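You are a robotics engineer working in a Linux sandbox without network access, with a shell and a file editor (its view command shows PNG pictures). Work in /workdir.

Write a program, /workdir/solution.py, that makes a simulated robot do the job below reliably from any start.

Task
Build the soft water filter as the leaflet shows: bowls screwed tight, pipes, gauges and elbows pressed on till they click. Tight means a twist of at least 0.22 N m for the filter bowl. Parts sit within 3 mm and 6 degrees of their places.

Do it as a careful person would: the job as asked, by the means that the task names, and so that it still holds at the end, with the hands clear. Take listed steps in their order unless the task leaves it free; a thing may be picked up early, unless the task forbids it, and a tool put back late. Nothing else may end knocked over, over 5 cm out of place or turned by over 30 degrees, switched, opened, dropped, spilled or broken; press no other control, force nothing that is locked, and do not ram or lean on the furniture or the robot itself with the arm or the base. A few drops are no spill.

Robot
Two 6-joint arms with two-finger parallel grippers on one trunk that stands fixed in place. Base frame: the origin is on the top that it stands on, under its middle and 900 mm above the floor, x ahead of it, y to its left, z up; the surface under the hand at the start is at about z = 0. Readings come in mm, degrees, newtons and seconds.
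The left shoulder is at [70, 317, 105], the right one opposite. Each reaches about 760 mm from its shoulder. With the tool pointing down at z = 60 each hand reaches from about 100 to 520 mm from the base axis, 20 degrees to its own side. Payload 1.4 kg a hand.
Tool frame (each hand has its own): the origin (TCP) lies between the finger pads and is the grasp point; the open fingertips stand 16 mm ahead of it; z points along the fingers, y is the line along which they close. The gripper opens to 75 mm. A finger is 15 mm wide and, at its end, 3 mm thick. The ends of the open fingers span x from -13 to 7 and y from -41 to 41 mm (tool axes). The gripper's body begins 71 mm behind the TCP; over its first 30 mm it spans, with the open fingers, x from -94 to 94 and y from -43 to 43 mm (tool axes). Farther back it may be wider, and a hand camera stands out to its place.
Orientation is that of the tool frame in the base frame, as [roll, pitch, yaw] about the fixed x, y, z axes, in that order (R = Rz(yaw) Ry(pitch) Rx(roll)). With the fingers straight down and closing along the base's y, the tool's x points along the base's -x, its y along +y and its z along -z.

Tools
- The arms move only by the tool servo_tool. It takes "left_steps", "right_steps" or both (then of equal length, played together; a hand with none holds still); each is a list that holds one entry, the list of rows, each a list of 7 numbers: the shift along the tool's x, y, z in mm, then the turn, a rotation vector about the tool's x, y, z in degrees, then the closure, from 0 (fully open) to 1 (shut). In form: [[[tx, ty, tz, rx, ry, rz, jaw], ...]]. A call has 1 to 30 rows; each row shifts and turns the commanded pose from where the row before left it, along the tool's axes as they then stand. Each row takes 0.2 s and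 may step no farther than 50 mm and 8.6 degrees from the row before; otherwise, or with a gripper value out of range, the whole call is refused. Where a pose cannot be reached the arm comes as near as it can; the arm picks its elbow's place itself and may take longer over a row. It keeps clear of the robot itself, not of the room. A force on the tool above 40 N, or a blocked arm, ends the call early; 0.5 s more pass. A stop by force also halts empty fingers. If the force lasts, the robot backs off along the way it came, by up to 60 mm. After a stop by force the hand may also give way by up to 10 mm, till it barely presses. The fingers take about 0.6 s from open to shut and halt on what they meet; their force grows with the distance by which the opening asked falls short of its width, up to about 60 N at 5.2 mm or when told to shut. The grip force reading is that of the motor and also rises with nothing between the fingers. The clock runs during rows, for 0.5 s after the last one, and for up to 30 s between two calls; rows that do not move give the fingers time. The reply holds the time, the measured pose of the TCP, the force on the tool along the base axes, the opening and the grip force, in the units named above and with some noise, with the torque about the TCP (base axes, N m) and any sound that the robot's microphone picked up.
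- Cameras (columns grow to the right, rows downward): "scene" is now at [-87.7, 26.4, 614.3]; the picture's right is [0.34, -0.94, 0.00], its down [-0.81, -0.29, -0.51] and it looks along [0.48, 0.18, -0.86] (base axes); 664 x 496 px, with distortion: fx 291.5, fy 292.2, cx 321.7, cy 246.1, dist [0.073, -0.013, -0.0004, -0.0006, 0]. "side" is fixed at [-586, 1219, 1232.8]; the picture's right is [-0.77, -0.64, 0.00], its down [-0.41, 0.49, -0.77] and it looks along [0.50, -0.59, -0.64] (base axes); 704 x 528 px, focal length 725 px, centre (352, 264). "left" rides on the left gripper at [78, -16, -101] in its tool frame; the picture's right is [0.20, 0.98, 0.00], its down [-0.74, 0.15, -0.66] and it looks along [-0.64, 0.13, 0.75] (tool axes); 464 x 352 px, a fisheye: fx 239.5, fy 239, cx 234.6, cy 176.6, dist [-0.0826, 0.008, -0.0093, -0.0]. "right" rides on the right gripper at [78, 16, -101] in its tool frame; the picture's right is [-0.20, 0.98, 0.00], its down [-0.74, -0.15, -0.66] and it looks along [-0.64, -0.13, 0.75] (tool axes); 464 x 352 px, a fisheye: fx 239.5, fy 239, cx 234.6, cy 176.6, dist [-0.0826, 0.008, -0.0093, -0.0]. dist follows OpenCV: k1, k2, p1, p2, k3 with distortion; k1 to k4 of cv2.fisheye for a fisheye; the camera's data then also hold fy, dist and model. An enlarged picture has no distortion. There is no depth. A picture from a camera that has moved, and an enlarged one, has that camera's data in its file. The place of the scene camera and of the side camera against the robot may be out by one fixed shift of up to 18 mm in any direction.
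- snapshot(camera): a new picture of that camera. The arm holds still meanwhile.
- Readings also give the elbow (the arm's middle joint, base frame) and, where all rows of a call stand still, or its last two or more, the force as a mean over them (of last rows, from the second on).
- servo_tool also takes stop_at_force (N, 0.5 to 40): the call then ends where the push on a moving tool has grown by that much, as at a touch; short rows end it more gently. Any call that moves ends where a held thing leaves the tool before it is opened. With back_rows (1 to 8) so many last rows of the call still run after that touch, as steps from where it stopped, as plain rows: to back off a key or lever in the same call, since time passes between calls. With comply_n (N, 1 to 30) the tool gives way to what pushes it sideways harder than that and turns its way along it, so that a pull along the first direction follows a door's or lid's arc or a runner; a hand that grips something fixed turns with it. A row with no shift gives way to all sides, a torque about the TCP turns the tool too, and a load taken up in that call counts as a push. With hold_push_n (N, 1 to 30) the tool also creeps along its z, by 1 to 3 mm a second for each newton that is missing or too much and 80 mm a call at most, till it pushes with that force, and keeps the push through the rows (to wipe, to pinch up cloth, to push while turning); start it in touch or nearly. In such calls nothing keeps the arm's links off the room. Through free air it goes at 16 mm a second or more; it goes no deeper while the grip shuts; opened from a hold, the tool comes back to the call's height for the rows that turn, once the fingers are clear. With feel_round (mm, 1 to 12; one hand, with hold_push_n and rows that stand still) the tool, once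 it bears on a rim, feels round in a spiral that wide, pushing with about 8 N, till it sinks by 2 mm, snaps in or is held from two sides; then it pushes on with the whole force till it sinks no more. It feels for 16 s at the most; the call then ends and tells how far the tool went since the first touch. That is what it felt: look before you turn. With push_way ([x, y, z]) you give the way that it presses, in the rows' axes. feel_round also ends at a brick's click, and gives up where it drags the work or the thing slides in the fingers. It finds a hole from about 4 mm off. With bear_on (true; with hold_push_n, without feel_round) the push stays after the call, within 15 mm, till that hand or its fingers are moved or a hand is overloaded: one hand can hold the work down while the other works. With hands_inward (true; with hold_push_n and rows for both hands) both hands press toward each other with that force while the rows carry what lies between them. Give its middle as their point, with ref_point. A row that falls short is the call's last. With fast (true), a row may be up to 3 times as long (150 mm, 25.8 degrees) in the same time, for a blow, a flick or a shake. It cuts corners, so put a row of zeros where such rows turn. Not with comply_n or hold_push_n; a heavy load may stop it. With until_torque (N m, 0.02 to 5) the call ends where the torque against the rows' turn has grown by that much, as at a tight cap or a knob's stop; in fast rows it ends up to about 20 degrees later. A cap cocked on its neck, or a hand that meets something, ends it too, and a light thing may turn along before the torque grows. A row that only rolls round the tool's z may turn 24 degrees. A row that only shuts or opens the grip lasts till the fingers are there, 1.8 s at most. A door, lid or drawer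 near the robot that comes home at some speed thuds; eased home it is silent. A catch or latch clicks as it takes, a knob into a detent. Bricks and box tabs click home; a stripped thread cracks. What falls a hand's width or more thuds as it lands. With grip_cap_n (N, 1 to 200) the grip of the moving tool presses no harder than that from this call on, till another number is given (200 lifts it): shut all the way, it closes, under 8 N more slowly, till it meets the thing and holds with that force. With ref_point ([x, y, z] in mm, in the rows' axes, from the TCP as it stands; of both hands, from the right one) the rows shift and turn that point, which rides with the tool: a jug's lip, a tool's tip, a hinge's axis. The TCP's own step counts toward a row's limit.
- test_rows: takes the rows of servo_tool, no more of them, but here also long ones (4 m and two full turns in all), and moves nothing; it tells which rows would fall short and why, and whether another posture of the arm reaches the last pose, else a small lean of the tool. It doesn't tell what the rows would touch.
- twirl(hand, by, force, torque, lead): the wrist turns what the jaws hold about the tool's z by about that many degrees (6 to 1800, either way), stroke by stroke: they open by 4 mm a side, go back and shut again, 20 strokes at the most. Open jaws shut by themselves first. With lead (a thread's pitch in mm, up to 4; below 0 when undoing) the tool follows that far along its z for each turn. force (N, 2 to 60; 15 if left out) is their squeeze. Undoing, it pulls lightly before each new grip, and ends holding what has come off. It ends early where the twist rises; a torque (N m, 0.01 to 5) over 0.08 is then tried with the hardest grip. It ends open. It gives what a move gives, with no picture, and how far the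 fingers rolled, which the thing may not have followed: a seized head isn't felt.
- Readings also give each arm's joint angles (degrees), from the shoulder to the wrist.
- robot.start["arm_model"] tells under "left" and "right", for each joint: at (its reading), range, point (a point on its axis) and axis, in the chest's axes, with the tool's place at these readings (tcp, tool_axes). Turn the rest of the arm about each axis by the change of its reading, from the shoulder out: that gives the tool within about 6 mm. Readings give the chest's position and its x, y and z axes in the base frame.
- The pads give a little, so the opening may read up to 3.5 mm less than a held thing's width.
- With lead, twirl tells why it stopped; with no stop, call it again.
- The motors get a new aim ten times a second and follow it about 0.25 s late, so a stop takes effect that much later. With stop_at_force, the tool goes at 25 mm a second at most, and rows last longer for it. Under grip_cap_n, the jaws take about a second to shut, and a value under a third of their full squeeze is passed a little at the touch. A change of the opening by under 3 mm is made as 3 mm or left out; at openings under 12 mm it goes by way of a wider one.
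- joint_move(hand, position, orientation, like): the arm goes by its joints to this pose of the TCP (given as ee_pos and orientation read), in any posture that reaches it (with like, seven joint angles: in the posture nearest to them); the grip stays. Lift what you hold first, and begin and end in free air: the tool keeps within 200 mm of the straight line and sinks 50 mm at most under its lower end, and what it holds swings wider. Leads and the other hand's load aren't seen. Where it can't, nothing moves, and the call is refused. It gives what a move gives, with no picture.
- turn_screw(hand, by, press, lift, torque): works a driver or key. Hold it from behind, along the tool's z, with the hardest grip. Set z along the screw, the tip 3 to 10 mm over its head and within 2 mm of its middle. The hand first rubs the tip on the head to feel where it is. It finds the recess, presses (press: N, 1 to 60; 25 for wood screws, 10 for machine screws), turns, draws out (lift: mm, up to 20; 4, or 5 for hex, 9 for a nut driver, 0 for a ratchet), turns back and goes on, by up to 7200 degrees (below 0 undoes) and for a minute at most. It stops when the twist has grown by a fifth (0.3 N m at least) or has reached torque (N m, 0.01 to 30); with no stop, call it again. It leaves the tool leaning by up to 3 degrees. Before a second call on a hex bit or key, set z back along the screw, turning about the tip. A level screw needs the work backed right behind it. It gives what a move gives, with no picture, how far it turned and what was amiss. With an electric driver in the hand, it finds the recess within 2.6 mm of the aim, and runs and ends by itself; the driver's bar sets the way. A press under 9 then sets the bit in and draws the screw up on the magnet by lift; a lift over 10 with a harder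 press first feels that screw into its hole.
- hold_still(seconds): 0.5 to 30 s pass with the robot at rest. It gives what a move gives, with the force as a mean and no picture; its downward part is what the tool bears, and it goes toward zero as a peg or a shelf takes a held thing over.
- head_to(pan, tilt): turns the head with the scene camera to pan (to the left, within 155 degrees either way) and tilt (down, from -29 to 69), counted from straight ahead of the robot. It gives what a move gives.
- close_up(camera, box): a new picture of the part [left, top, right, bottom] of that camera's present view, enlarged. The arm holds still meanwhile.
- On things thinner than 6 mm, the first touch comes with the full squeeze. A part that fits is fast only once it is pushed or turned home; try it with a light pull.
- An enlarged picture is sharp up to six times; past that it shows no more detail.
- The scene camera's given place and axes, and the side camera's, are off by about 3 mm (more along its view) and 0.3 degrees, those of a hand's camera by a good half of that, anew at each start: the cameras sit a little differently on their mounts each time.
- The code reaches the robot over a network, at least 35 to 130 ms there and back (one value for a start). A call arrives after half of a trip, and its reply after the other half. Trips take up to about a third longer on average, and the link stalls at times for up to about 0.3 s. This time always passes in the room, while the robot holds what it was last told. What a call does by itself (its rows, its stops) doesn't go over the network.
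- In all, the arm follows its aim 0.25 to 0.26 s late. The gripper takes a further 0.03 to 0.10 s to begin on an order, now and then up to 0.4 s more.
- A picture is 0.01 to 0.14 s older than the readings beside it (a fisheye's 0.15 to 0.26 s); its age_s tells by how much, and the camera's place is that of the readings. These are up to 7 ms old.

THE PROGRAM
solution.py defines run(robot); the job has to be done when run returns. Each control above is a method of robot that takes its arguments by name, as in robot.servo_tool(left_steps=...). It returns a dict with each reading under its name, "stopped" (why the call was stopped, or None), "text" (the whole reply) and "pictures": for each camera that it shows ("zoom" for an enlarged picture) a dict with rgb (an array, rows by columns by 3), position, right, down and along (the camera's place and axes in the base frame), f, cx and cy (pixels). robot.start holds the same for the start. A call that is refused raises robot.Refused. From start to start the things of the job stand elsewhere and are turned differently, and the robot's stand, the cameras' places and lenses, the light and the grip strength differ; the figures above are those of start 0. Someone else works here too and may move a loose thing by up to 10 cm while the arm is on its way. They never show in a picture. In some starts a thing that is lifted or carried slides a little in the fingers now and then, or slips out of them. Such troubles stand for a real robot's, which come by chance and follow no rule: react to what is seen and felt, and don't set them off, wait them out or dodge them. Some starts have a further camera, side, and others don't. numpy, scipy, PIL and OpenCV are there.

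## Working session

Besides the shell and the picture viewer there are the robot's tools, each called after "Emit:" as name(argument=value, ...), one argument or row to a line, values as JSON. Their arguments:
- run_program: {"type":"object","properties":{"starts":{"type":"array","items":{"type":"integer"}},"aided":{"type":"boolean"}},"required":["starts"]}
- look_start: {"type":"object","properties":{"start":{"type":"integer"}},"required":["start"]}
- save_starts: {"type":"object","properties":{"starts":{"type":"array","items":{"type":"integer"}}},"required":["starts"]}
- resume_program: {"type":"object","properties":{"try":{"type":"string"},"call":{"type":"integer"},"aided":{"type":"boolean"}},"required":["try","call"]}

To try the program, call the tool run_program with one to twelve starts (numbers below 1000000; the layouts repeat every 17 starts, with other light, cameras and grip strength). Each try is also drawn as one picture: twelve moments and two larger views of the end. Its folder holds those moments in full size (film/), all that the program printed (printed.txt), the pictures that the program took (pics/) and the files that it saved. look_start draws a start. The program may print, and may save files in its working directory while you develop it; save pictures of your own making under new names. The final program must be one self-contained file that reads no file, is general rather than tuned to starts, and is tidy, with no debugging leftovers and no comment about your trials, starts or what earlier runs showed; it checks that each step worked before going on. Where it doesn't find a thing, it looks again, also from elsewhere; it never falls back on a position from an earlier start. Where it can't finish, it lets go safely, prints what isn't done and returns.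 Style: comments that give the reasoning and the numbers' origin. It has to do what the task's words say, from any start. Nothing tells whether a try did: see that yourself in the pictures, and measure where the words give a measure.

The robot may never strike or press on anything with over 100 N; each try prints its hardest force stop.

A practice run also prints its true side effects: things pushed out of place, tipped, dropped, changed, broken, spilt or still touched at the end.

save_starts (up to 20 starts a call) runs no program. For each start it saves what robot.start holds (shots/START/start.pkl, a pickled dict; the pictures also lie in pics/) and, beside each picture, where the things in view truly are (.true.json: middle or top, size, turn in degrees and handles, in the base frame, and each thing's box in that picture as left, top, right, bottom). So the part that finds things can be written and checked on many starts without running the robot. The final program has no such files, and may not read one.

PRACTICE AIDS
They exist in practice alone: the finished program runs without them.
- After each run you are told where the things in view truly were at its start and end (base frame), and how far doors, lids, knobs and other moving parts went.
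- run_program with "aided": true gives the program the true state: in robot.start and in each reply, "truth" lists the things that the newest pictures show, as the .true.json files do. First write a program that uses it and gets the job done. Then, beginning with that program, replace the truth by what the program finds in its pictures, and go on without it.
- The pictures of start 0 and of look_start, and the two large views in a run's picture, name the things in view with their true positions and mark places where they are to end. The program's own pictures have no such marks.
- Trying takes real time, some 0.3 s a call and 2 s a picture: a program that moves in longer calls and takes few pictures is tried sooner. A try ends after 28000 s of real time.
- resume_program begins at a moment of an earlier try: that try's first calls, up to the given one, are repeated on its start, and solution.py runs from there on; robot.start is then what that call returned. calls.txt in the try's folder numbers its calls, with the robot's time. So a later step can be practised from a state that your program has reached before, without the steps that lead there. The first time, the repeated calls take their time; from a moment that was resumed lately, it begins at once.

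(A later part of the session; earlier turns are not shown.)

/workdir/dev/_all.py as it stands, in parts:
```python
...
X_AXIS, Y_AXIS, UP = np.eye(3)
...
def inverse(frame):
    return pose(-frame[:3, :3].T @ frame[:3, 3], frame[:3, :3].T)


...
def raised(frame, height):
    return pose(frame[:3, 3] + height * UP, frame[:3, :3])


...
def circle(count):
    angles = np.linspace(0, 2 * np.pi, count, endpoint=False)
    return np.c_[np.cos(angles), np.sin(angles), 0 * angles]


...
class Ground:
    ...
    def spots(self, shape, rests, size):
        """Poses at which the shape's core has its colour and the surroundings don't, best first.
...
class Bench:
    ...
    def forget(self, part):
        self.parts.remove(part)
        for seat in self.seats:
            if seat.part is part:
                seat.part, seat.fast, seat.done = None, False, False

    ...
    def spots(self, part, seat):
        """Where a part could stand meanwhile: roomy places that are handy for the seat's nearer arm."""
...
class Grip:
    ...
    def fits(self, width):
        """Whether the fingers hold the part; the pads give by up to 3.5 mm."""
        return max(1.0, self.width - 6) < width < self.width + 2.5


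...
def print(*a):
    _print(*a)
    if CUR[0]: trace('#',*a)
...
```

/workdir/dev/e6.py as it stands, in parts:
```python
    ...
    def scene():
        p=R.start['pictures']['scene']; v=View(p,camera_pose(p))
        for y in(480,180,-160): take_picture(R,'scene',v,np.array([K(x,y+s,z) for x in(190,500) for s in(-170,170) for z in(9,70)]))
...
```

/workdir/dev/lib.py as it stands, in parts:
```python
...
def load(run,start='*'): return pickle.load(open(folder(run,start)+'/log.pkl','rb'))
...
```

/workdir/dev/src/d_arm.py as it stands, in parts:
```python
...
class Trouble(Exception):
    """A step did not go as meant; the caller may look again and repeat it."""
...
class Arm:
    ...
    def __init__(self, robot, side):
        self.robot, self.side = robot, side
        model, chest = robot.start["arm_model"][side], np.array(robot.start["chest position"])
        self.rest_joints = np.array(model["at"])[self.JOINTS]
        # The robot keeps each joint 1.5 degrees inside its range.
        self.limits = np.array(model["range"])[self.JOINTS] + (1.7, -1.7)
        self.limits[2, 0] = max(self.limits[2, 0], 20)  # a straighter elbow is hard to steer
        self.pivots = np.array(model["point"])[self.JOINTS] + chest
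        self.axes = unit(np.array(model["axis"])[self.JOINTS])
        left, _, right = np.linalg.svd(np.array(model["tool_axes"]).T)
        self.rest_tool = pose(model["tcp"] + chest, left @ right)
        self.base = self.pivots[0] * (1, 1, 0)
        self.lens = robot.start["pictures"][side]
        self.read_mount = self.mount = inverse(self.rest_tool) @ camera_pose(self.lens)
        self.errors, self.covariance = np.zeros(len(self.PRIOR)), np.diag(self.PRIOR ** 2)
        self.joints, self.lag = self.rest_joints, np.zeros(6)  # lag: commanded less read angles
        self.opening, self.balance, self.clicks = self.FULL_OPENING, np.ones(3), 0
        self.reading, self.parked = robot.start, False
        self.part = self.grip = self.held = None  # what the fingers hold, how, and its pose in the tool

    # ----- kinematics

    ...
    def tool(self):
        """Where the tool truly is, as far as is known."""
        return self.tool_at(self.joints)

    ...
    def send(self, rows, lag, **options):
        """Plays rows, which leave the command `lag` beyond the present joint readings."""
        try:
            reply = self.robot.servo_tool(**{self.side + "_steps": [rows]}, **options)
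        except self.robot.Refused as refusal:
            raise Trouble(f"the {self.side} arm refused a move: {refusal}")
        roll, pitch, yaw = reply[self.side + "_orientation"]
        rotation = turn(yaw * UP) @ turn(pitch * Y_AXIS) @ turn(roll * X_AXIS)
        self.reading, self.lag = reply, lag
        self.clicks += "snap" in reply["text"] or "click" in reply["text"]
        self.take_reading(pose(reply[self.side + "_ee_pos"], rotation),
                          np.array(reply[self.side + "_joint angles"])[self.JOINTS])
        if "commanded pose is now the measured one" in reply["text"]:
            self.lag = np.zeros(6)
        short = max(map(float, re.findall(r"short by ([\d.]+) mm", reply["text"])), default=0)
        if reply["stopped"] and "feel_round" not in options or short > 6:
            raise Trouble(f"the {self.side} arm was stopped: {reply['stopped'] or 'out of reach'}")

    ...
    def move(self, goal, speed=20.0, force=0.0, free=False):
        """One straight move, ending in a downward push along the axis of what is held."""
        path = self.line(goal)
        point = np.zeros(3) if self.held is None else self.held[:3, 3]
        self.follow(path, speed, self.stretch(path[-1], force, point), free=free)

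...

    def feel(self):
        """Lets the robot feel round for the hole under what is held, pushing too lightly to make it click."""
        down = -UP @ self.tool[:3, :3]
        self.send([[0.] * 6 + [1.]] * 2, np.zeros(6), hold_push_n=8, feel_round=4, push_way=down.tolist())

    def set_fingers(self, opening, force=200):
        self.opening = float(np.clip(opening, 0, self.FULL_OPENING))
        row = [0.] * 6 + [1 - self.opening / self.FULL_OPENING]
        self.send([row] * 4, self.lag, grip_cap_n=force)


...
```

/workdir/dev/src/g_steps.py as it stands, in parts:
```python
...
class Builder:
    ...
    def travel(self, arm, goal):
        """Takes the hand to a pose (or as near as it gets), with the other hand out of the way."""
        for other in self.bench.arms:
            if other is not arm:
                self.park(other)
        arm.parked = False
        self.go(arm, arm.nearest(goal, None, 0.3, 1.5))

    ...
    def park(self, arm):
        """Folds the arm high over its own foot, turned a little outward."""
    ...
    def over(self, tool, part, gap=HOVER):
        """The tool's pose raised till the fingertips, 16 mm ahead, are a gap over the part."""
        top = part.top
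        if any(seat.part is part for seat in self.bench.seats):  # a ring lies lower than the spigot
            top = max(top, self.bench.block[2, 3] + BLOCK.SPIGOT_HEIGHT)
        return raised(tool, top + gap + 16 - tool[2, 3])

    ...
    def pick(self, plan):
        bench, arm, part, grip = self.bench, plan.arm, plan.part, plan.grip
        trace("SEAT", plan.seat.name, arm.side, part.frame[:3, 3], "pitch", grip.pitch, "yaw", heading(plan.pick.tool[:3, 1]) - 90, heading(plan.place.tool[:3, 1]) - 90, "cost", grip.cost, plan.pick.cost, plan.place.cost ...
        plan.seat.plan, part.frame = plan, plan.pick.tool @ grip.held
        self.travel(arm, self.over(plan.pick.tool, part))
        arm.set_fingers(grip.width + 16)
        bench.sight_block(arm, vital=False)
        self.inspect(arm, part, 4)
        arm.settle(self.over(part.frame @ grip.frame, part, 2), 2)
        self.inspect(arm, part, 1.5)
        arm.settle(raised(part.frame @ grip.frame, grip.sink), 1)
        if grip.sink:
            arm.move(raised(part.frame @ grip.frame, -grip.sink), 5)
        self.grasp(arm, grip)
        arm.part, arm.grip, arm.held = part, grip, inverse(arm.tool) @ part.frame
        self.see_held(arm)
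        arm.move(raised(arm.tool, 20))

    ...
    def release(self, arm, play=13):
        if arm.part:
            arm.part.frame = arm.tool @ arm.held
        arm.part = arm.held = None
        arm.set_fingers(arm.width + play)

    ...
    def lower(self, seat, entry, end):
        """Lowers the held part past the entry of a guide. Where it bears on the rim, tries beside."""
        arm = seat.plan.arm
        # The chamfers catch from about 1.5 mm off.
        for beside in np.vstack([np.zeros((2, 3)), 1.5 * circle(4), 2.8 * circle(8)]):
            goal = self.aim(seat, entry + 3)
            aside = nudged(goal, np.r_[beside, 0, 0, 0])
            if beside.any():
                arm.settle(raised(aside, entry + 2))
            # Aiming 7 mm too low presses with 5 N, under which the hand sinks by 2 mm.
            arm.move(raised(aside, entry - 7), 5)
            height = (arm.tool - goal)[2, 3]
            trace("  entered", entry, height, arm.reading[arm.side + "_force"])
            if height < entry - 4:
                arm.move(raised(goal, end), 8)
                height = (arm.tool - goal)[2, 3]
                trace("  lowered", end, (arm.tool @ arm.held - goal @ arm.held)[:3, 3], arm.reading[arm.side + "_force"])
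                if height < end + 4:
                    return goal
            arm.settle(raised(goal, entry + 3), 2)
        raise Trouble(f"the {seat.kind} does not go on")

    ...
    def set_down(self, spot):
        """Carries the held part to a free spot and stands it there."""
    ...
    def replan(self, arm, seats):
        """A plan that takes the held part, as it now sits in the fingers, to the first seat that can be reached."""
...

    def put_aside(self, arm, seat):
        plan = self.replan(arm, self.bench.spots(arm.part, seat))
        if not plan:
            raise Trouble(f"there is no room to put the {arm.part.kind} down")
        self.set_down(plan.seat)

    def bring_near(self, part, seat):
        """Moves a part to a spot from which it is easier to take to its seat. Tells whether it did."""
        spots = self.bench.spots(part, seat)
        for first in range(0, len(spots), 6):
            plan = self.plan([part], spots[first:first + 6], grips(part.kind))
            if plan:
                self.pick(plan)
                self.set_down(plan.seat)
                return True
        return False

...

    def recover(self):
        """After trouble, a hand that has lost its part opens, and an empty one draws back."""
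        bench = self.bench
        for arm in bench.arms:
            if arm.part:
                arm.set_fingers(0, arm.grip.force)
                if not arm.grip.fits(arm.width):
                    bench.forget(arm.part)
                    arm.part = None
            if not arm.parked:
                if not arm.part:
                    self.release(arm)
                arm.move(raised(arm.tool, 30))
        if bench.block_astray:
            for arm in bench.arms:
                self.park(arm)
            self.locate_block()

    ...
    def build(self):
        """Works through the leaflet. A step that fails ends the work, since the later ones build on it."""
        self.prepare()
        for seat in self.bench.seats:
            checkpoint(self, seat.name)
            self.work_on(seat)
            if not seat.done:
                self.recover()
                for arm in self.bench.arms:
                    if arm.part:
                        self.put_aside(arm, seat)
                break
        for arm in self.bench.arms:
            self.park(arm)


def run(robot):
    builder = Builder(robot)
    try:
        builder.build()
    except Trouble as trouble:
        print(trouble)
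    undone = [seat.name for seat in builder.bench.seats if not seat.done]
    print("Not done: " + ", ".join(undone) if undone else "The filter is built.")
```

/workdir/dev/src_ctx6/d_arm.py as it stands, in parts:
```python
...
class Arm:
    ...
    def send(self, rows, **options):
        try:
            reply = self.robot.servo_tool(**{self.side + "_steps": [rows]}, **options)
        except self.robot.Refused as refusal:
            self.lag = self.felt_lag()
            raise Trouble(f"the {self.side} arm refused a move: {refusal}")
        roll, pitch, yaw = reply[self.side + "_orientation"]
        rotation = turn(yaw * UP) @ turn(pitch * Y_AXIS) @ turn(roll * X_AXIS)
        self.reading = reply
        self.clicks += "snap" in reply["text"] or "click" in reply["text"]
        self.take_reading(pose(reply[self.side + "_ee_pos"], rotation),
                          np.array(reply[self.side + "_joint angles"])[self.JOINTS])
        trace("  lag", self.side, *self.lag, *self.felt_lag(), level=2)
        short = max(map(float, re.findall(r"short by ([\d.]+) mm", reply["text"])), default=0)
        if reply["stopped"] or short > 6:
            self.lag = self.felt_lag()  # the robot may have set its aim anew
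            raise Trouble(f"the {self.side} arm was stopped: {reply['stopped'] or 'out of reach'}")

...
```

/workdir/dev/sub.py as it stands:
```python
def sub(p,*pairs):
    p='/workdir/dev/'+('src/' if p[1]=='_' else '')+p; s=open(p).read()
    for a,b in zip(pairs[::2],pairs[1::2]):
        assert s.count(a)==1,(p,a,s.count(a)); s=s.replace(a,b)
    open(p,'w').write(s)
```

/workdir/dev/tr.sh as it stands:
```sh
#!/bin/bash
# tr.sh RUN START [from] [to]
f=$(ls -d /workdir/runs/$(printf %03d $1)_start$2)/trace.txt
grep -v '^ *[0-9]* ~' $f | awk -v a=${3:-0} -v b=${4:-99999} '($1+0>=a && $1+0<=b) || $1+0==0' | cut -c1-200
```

```bash
cd /workdir/dev; ./tr.sh 26 47 255 330; echo ...; ./tr.sh 26 47 470 520;  echo ...; ./tr.sh 26 47 685 760
```

```text
 255    entered 22 16.5 [-0.2, 0.3, 0.5]
 256    lowered 0 [-0.6  0.5  0.3] [0.3, 0.0, 2.0]
 259    block left [ 0.1  0.2  0.1 -0.   0.   0.1] s0.95 c0.94 v0.39 q0.71 n184
 260    review [-0.3  0.4  0.5] 0.53 -0.00 s0.98 c1.00 v0.68 q0.98 n64
 261    checkpoint resin bowl 261
 261  SEAT resin bowl left [400.1 479.4  12.4] pitch 30 yaw 0.93 -29.0 cost 0.52 0.59 0.15
 264    block left [0. 0. 0. 0. 0. 0.] s0.00 c0.00 v0.00 q0.00 n0
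 265    other? [-0.1  2.  -0.9  0.4  0.4  0. ] s0.78 c0.83 v1.00 q0.69 n115 0.78
 265    inspect bowl [-0.1  2.  -0.8  0.4  0.4  0. ] [400.  481.4  11.5] s0.78 c0.83 v1.00 q0.69 n115
 267    other? [ 0.9 -1.2 -0.7  0.   0.2  0. ] s0.82 c0.78 v1.00 q0.69 n121 0.84
 267    inspect bowl [ 0.9 -1.2 -0.6  0.   0.2 -0. ] [401.4 479.9  11.4] s0.84 c0.77 v1.00 q0.70 n123
 271    gripped 54.2 55.8
 272    slid? bowl [ 0.2  0.6  0.6  0.7 -1.1 -0.6] s0.79 c0.78 v0.86 q0.67 n100 0.73
 272    held bowl [ 0.3  0.6  0.5  0.6 -0.9 -0.1] [37.9  0.2 75.4] s0.73 c0.79 v0.85 q0.62 n91
 274     ! servo_tool stopped in row 8 (left hand): the held thing left the tool; the commanded pose is now the measured one ['stopped in row 8 (left hand): the held thing left the tool; the commanded
 274  # resin bowl: the left arm was stopped: stopped in row 8 (left hand): the held thing left the tool; the commanded pose is now the measured one
 281    found bowl [400.6 465.7  10.8] 0.76
 281  SEAT resin bowl left [400.6 465.7  10.8] pitch 15 yaw -269.0 -44.0 cost 0.01 2.2 0.44
 284    block left [0. 0. 0. 0. 0. 0.] s0.00 c0.00 v0.00 q0.00 n0
 285    other? [0.5 0.3 0.2 0.4 0.1 0. ] s0.80 c0.80 v0.79 q0.69 n92 0.78
 285    inspect bowl [0.5 0.3 0.2 0.4 0.1 0. ] [401.1 466.   11. ] s0.78 c0.80 v0.79 q0.67 n90
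 287    other? [ 0.1  0.1  0.4  0.1  0.1 -0. ] s0.80 c0.76 v0.76 q0.67 n89 0.79
 287    inspect bowl [ 0.1  0.1  0.4  0.1  0.1 -0. ] [401.1 465.9  11.2] s0.79 c0.76 v0.76 q0.66 n88
 291    gripped 54.2 55.9
 292    slid? bowl [-0.8 -0.5 -0.2 -0.1  0.5 -0.6] s0.51 c0.79 v0.86 q0.44 n64 0.50
 292    held bowl [-0.8 -0.5 -0.1 -0.1  0.6 -0. ] [22.3  0.7 82.6] s0.50 c0.79 v0.86 q0.43 n63
 296    slid? bowl [-1.2  0.3  0.2 -0.1  0.7  0.6] s0.78 c0.79 v0.85 q0.67 n97 0.77
 296    held bowl [-1.1  0.3  0.2 -0.1  0.7  0. ] [23.2  0.2 82.1] s0.77 c0.79 v0.85 q0.65 n95
 297    block left [-0.4 -0.9  0.2 -0.1  0.  -0.2] s0.98 c0.85 v0.24 q0.42 n116
 297    offset [-2.2  1.2 17.2]
 303    slid? bowl [-0.1 -0.1  0.1 -0.1  0.   0.1] s0.83 c0.78 v0.85 q0.70 n103 0.83
 303    held bowl [-0.1 -0.1  0.1 -0.1  0.   0. ] [23.2  0.1 82. ] s0.83 c0.78 v0.85 q0.70 n103
 304    block left [ 0.1 -0.1  0.4 -0.1 -0.  -0. ] s0.98 c0.86 v0.24 q0.42 n116
 304    offset [-1.1  0.2 -1.1]
 310    slid? bowl [-0. -0.  0.  0. -0.  0.] s0.85 c0.78 v0.85 q0.72 n106 0.85
 310    held bowl [ 0.  0.  0.  0. -0.  0.] [23.2  0.1 82. ] s0.85 c0.78 v0.85 q0.72 n106
 311    block left [ 0.3  0.5  0.3 -0.  -0.   0.1] s0.99 c0.86 v0.23 q0.41 n112
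 311    offset [-0.9 -0.5 -0.7]
 312    entered 70.0 62.1 [0.0, -1.5, 0.5]
 313    lowered 10.7 [ 0.3 -0.5 10.4] [1.2, -2.3, -0.3]
 314    slid? bowl [-0.1 -0.5 -0.1 -0.4  0.2  0.4] s0.76 c0.66 v0.85 q0.58 n94 0.76
 314    held bowl [-0.1 -0.5 -0.1 -0.4  0.2  0. ] [22.9 -0.4 82.2] s0.76 c0.66 v0.85 q0.58 n94
 315    block left [ 0.4  0.1  0.2 -0.1 -0.1  0. ] s0.99 c0.90 v0.26 q0.48 n140
 315    offset [-0.5 -1.4 -0.5]
 318    slid? bowl [ 0. -0. -0. -0. -0. -0.] s0.77 c0.67 v0.85 q0.59 n95 0.74
 318    held bowl [ 0. -0. -0. -0. -0.  0.] [22.9 -0.4 82.2] s0.74 c0.67 v0.85 q0.57 n92
 319    block left [-0.5 -0.1 -0.2 -0.   0.  -0.1] s0.97 c0.90 v0.27 q0.49 n145
 319    offset [-0.1 -0.3  0.3]
...
 470    checkpoint carbon bowl 470
 470  SEAT carbon bowl left [401.8 395.1  11.9] pitch 38 yaw 1.0 -29.0 cost 1.1 0.06 0.17
 473    block left [0. 0. 0. 0. 0. 0.] s0.00 c0.00 v0.00 q0.00 n0
 474    other? [ 0.2  1.2 -0.3  0.1 -0.1  0. ] s0.87 c0.86 v1.00 q0.79 n128 0.87
 474    inspect bowl [ 0.2  1.2 -0.3  0.1 -0.1  0. ] [402.  396.3  11.6] s0.87 c0.86 v1.00 q0.79 n128
 476    other? [ 0.2  0.4 -0.4 -0.   0.1  0. ] s0.85 c0.82 v1.00 q0.74 n125 0.84
 476    inspect bowl [ 0.2  0.4 -0.4 -0.   0.1  0. ] [402.2 396.6  11.4] s0.84 c0.82 v1.00 q0.73 n123
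 480    gripped 54.2 56.1
 481    slid? bowl [ 1.   0.5 -0.3  0.9 -1.5 -0.5] s0.71 c0.78 v0.88 q0.60 n92 0.80
 481    held bowl [ 0.2  0.2 -0.   0.2 -0.1 -0. ] [49.3  0.2 70.1] s0.80 c0.77 v0.82 q0.67 n97
 483     ! servo_tool stopped in row 8 (left hand): the held thing left the tool; the commanded pose is now the measured one ['stopped in row 8 (left hand): the held thing left the tool; the commanded
 483  # carbon bowl: the left arm was stopped: stopped in row 8 (left hand): the held thing left the tool; the commanded pose is now the measured one
 490    found bowl [398.3 396.8  11.9] 0.82
 490  SEAT carbon bowl left [398.3 396.8  11.9] pitch 30 yaw 1.0 -29.0 cost 0.52 0.48 0.17
 493    block left [ 0.2  0.2  0.2 -0.  -0.1  0.1] s1.00 c0.91 v0.03 q0.06 n17
 494    other? [ 0.7  0.  -0.1  0.2  0.1  0. ] s0.81 c0.87 v1.00 q0.74 n119 0.81
 494    inspect bowl [ 0.7  0.  -0.1  0.2  0.1 -0. ] [399.  396.8  11.8] s0.81 c0.87 v1.00 q0.74 n119
 500    other? [-0.1  0.9  0.2  0.   0.3  0. ] s0.82 c0.84 v1.00 q0.73 n121 0.83
 500    inspect bowl [-0.1  0.9  0.2  0.   0.3  0. ] [398.9 397.7  12. ] s0.83 c0.84 v1.00 q0.74 n122
 506    gripped 54.2 56.2
 507    slid? bowl [ 0.5  0.6 -0.1  0.7 -0.5 -0.6] s0.70 c0.82 v0.86 q0.61 n88 0.74
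 507    held bowl [ 0.5  0.6 -0.1  0.5 -0.4 -0.1] [38.6  0.6 76.6] s0.74 c0.81 v0.80 q0.64 n87
 510    slid? bowl [ 0.2  0.4 -0.   0.4 -0.4 -0.5] s0.70 c0.86 v0.86 q0.63 n89 0.69
 510    held bowl [ 0.2  0.4 -0.   0.4 -0.2 -0. ] [38.6  1.1 76.6] s0.69 c0.86 v0.86 q0.62 n87
 511    block left [-0.1 -0.2  0.6 -0.  -0.1  0. ] s0.96 c0.84 v0.23 q0.39 n109
 511    offset [-4.5  1.6 16.9]
 515    slid? bowl [-0.  -0.1  0.  -0.2 -0.3  0. ] s0.76 c0.86 v0.86 q0.68 n96 0.74
 515    held bowl [-0.1 -0.1  0.  -0.1 -0.3 -0. ] [38.6  1.  76.6] s0.74 c0.86 v0.86 q0.67 n94
 516    block left [ 0.3  0.7  0.5  0.  -0.1  0.3] s0.95 c0.85 v0.23 q0.39 n108
 516    offset [-0.8 -1.  -0.9]
 518    slid? bowl [ 0.1  0.  -0.  -0.  -0.2 -0. ] s0.73 c0.85 v0.86 q0.66 n93 0.72
 518    held bowl [ 0.1  0.1  0.   0.  -0.2 -0. ] [38.5  1.1 76.6] s0.72 c0.85 v0.86 q0.65 n92
 519    block left [-0.3  0.2 -0.2  0.1 -0.   0.1] s0.96 c0.87 v0.24 q0.42 n114
 519    offset [ 0.2 -0.1 -0.5]
 520    entered 70.0 62.4 [1.1, -0.6, -0.1]
...
 687    block left [0. 0. 0. 0. 0. 0.] s0.00 c0.00 v0.00 q0.00 n0
 688    other? [-1.   1.9 -0.9 -0.3  0.   0. ] s0.84 c0.75 v0.98 q0.70 n121 0.85
 688    inspect bowl [-1.   1.9 -0.9 -0.3  0.   0. ] [398.3 566.9  11.3] s0.85 c0.75 v0.98 q0.71 n123
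 690    other? [ 0.  -0.2 -0.3  0.2 -0.1  0. ] s0.76 c0.69 v1.00 q0.60 n112 0.84
 690    inspect bowl [ 0.  -0.2 -0.3 -0.  -0.  -0. ] [398.7 566.8  11.7] s0.84 c0.71 v1.00 q0.66 n123
 693    gripped 52.5 55.9
 694    slid? bowl [ 1.6  2.6 -3.7 -0.1  0.7 -0.3] s0.69 c0.90 v0.80 q0.64 n82 0.59
 694    held bowl [ 1.6  2.6 -3.7 -0.1  0.7 -0.3] [55.9  0.2 68.8] s0.69 c0.90 v0.80 q0.64 n82
 696     ! servo_tool stopped in row 7 (left hand): the held thing left the tool; the commanded pose is now the measured one ['stopped in row 7 (left hand): the held thing left the tool; the commanded
 696  # sediment bowl: the left arm was stopped: stopped in row 7 (left hand): the held thing left the tool; the commanded pose is now the measured one
 703    found bowl [396.7 563.   11.8] 0.51
 703  SEAT sediment bowl left [396.7 563.   11.8] pitch 45 yaw 46.1 -14.0 cost 1.7 1.3 0.16
 706    block left [0. 0. 0. 0. 0. 0.] s0.00 c0.00 v0.00 q0.00 n0
 707    other? [-0.7  2.4 -0.6  0.7  0.5  0. ] s0.74 c0.74 v1.00 q0.61 n109 0.75
 707    inspect bowl [-0.7  2.4 -0.6  0.7  0.5  0. ] [395.9 565.4  11.2] s0.75 c0.74 v1.00 q0.61 n110
 713    other? [ 0.2  0.2  0.2  0.6 -0.3  0. ] s0.79 c0.68 v1.00 q0.61 n116 0.84
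 713    inspect bowl [ 0.1 -0.1  0.3 -0.  -0.  -0. ] [396.6 565.1  11.9] s0.84 c0.70 v1.00 q0.67 n124
 719    gripped 52.5 56.2
 720    slid? bowl [ 1.6  2.3 -4.  -0.1  1.1 -0.6] s0.68 c0.90 v0.80 q0.64 n80 0.61
 720    held bowl [ 1.1  1.8 -2.7  0.3 -0.4 -0. ] [55.3  0.5 67.9] s0.61 c0.83 v0.81 q0.53 n72
 723    slid? bowl [ 0.1  0.3 -2.4  0.3 -1.7 -0.5] s0.65 c0.79 v0.84 q0.55 n80 0.83
 723    held bowl [-1.8  0.1 -1.7  0.2  0.5 -0.1] [57.7  0.1 67.9] s0.83 c0.79 v0.83 q0.70 n101
 724    block left [ 0.7 -0.6  0.2 -0.  -0.1 -0.1] s0.95 c0.94 v0.04 q0.07 n19
 724    offset [-7.4 -0.1 14.8]
 730    slid? bowl [ 2.   0.2 -0.7  0.2 -2.3 -0.4] s0.66 c0.79 v0.84 q0.56 n82 0.80
 730    held bowl [ 0.1 -0.  -0.   0.   0.  -0. ] [57.7  0.1 68. ] s0.80 c0.78 v0.83 q0.68 n98
 731    block left [ 0.3  0.4  0.4  0.  -0.1  0.1] s0.95 c0.95 v0.04 q0.07 n19
 731    offset [-0.5 -0.4  0.1]
 732    entered 70.0 62.3 [0.3, 0.7, -0.6]
 733    lowered 10.7 [ 0.6  0.6 10.4] [0.9, -0.4, 0.0]
 734    slid? bowl [ 3.  -0.4 -3.1 -0.5  0.2  0.4] s0.57 c0.80 v0.80 q0.49 n67 0.79
 734    held bowl [ 0.   0.3  0.1  0.3 -0.1 -0. ] [57.7  0.4 67.9] s0.79 c0.71 v0.83 q0.62 n96
 735    block left [ 0.5 -0.3  0.5 -0.  -0.  -0.1] s0.99 c0.94 v0.14 q0.27 n66
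 735    offset [-0.4  1.  -0.5]
 738    slid? bowl [ 2.6 -0.2 -0.7 -0.1 -2.8 -0.3] s0.64 c0.72 v0.85 q0.51 n80 0.72
 738    held bowl [ 0.8 -0.2 -0.  -0.1 -0.5 -0. ] [57.1  0.4 68.5] s0.72 c0.70 v0.83 q0.57 n88
 739    block left [ 0.3  0.2  0.1 -0.  -0.   0.1] s0.99 c0.95 v0.15 q0.28 n68
 739    offset [-0.  -0.3 -1.1]
 749    block left [ 0.7 -0.8  1.  -0.2 -0.1  0.1] s0.89 c0.74 v0.58 q0.73 n271
 750    review [-0.3  0.6  7.3] 0.18 0.00 s0.84 c0.76 v0.94 q0.70 n115
 757    gripped 53.5 56.0
```

```bash
cd /workdir/dev; cp -r src src_ctx7
cat > /tmp/ed.py <<'EOF'
from sub import sub
sub('d_arm.py', '''    def feel(self):
        """Lets the robot feel round for the hole under what is held, pushing too lightly to make it click."""
        down = -UP @ self.tool[:3, :3]
        self.send([[0.] * 6 + [1.]] * 2, np.zeros(6), hold_push_n=8, feel_round=4, push_way=down.tolist())

''', '',
'''if reply["stopped"] and "feel_round" not in options or short > 6:''', '''if reply["stopped"] or short > 6:''',
'''        self.part = self.grip = self.held = None  # what the fingers hold, how, and its pose in the tool
''', '''        self.part = self.grip = self.held = None  # what the fingers hold, how, and its pose in the tool
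        self.origin = None  # the tool's pose at which they took it
''')
sub('g_steps.py',
'''np.vstack([np.zeros((2, 3)), 1.5 * circle(4), 2.8 * circle(8)])''', '''np.vstack([np.zeros((3, 3)), 1.3 * circle(4), 2.3 * circle(6)])''',
'''        # The chamfers catch from about 1.5 mm off.
''', '''        # The chamfers catch from about 1 mm off, which is also how well the arm steers.
''',
'''            if height < entry - 4:''', '''            if height < entry - 2.5:''',
'''        arm.part, arm.grip, arm.held = part, grip, inverse(arm.tool) @ part.frame
''', '''        arm.part, arm.grip, arm.held, arm.origin = part, grip, inverse(arm.tool) @ part.frame, arm.tool
''',
'''    def put_aside(self, arm, seat):
        plan = self.replan(arm, self.bench.spots(arm.part, seat))
        if not plan:
            raise Trouble(f"there is no room to put the {arm.part.kind} down")
        self.set_down(plan.seat)
''', '''    def put_aside(self, arm, seat):
        plan = self.replan(arm, self.bench.spots(arm.part, seat))
        if plan:
            self.set_down(plan.seat)
        else:
            self.put_back(arm)

    def put_back(self, arm):
        """Returns the held part to where it was taken from, which needs no camera."""
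        part = arm.part
        goal = raised(arm.origin, part.frame[2, 3] - (arm.origin @ arm.held)[2, 3])
        self.travel(arm, raised(goal, 25))
        arm.move(goal, 5)
        self.release(arm)
        arm.move(self.over(arm.tool, part))
''')
EOF
grep -n "origin" src/*.py | head
```

```text
src/a_head.py:47:    """The frame shifted by step[:3] and turned about its origin by step[3:], in outer axes."""
src/b_shapes.py:112:    """A part: its origin is the middle of its mouth, with z up when it is fitted.
src/b_shapes.py:198:    """The origin is the middle of the top; x points to the necks and y to the inlet."""
src/e_bench.py:213:        """The ways in which a part may rest, with its middle over the origin."""
```

```bash
cd /workdir/dev; cat > /tmp/ed.py <<'EOF'
from sub import sub
sub('d_arm.py', '''    def feel(self):
        """Lets the robot feel round for the hole under what is held, pushing too lightly to make it click."""
        down = -UP @ self.tool[:3, :3]
        self.send([[0.] * 6 + [1.]] * 2, np.zeros(6), hold_push_n=8, feel_round=4, push_way=down.tolist())

''', '',
'''if reply["stopped"] and "feel_round" not in options or short > 6:''', '''if reply["stopped"] or short > 6:''',
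'''        self.part = self.grip = self.held = None  # what the fingers hold, how, and its pose in the tool
''', '''        self.part = self.grip = self.held = None  # what the fingers hold, how, and its pose in the tool
        self.source = None  # its pose when they took it
''')
sub('g_steps.py',
'''np.vstack([np.zeros((2, 3)), 1.5 * circle(4), 2.8 * circle(8)])''', '''np.vstack([np.zeros((3, 3)), 1.3 * circle(4), 2.3 * circle(6)])''',
'''        # The chamfers catch from about 1.5 mm off.
''', '''        # The chamfers catch from about 1 mm off, which is also how well the arm steers.
''',
'''            if height < entry - 4:''', '''            if height < entry - 2.5:''',
'''        arm.part, arm.grip, arm.held = part, grip, inverse(arm.tool) @ part.frame
''', '''        arm.part, arm.grip, arm.held, arm.source = part, grip, inverse(arm.tool) @ part.frame, part.frame
''',
'''    def put_aside(self, arm, seat):
        plan = self.replan(arm, self.bench.spots(arm.part, seat))
        if not plan:
            raise Trouble(f"there is no room to put the {arm.part.kind} down")
        self.set_down(plan.seat)
''', '''    def put_aside(self, arm, seat):
        plan = self.replan(arm, self.bench.spots(arm.part, seat))
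        if plan:
            self.set_down(plan.seat)
        else:
            self.put_back(arm)

    def put_back(self, arm):
        """Returns the held part to where it was taken from, which needs no camera."""
        part, goal = arm.part, arm.source @ inverse(arm.held)
        self.travel(arm, raised(goal, 25))
        arm.move(goal, 5)
        self.release(arm)
        arm.move(self.over(arm.tool, part))
''',
'''    def recover(self):
        """After trouble, a hand that has lost its part opens, and an empty one draws back."""
        bench = self.bench
        for arm in bench.arms:
            if arm.part:
                arm.set_fingers(0, arm.grip.force)
                if not arm.grip.fits(arm.width):
                    bench.forget(arm.part)
                    arm.part = None
            if not arm.parked:
                if not arm.part:
                    self.release(arm)
                arm.move(raised(arm.tool, 30))
        if bench.block_astray:
''', '''    def draw_back(self, arm):
        """After trouble the hand rises; it opens first, unless it still carries its part."""
        if arm.part:
            arm.set_fingers(0, arm.grip.force)
            if not arm.grip.fits(arm.width):
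                self.bench.forget(arm.part)
                arm.part = None
        if not arm.parked:
            if not arm.part:
                self.release(arm)
            arm.move(raised(arm.tool, 30))

    def recover(self):
        bench = self.bench
        for arm in bench.arms:
            self.draw_back(arm)
        if bench.block_astray:
''',
'''            if not seat.done:
                self.recover()
                for arm in self.bench.arms:
                    if arm.part:
                        self.put_aside(arm, seat)
                break
        for arm in self.bench.arms:
            self.park(arm)
''', '''            if not seat.done:
                break

    def withdraw(self):
        """Leaves the hands empty and clear, however the work has ended."""
        for _, arm in itertools.product(range(3), self.bench.arms):
            try:
                self.draw_back(arm)
                if arm.part:
                    self.put_back(arm)
                self.park(arm)
            except Trouble as trouble:
                print(trouble)
''',
'''        print(trouble)
    undone''', '''        print(trouble)
    builder.withdraw()
    undone''')
EOF
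PYTHONPATH=. python3 /tmp/ed.py; ./b.sh e8.py; ls ../shots | head -3; python3 -c "
import json,glob
f=sorted(glob.glob('/workdir/shots/*/pics/*scene.true.json'))[0]
d=json.load(open(f)); print(str(d)[:1500])"
```

```text
0
1
10
{'time_s': 0.0, 'things': [{'name': 'filter block', 'centre': [301.0, 186.0, 35.0], 'size': [320.0, 140.0, 52.0], 'yaw': -89.0, 'tilt': 0, 'foot_top_z': [9.0, 61.0], 'box': [239, 184, 382, 269]}, {'name': 'sealing ring', 'centre': [312.0, -148.0, 19.0], 'size': [58.0, 58.0, 5.0], 'yaw': -89.0, 'tilt': 0, 'foot_top_z': [16.0, 21.0], 'box': [437, 252, 464, 275]}, {'name': 'sediment cartridge', 'centre': [310.0, 487.0, 47.0], 'size': [38.0, 36.0, 75.0], 'yaw': -89.0, 'tilt': 0, 'foot_top_z': [9.0, 84.0], 'box': [189, 166, 215, 198]}, {'name': 'sealing ring', 'centre': [313.0, -233.0, 19.0], 'size': [58.0, 58.0, 5.0], 'yaw': -89.0, 'tilt': 0, 'foot_top_z': [16.0, 21.0], 'box': [477, 263, 506, 287]}, {'name': 'carbon cartridge', 'centre': [308.0, 572.0, 47.0], 'size': [38.0, 36.0, 75.0], 'yaw': -89.0, 'tilt': 0, 'foot_top_z': [9.0, 84.0], 'box': [163, 157, 186, 189]}, {'name': 'sealing ring', 'centre': [413.0, -232.0, 19.0], 'size': [58.0, 58.0, 5.0], 'yaw': -89.0, 'tilt': 0, 'foot_top_z': [16.0, 21.0], 'box': [480, 228, 507, 249]}, {'name': 'resin cartridge', 'centre': [312.0, 402.0, 47.0], 'size': [38.0, 36.0, 75.0], 'yaw': -89.0, 'tilt': 0, 'foot_top_z': [9.0, 84.0], 'box': [220, 174, 244, 206]}, {'name': 'filter bowl', 'centre': [407.0, 403.0, 55.0], 'size': [57.0, 57.0, 92.0], 'yaw': -89.0, 'tilt': 0, 'foot_top_z': [9.0, 101.0], 'box': [233, 142, 262, 183]}, {'name': 'filter bowl', 'centre': [405.0, 488.0, 55.0], 'size': [57.0, 57.0, 92.0], 'yaw': -89.0, 'tilt': 0, 'foot_top_
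```

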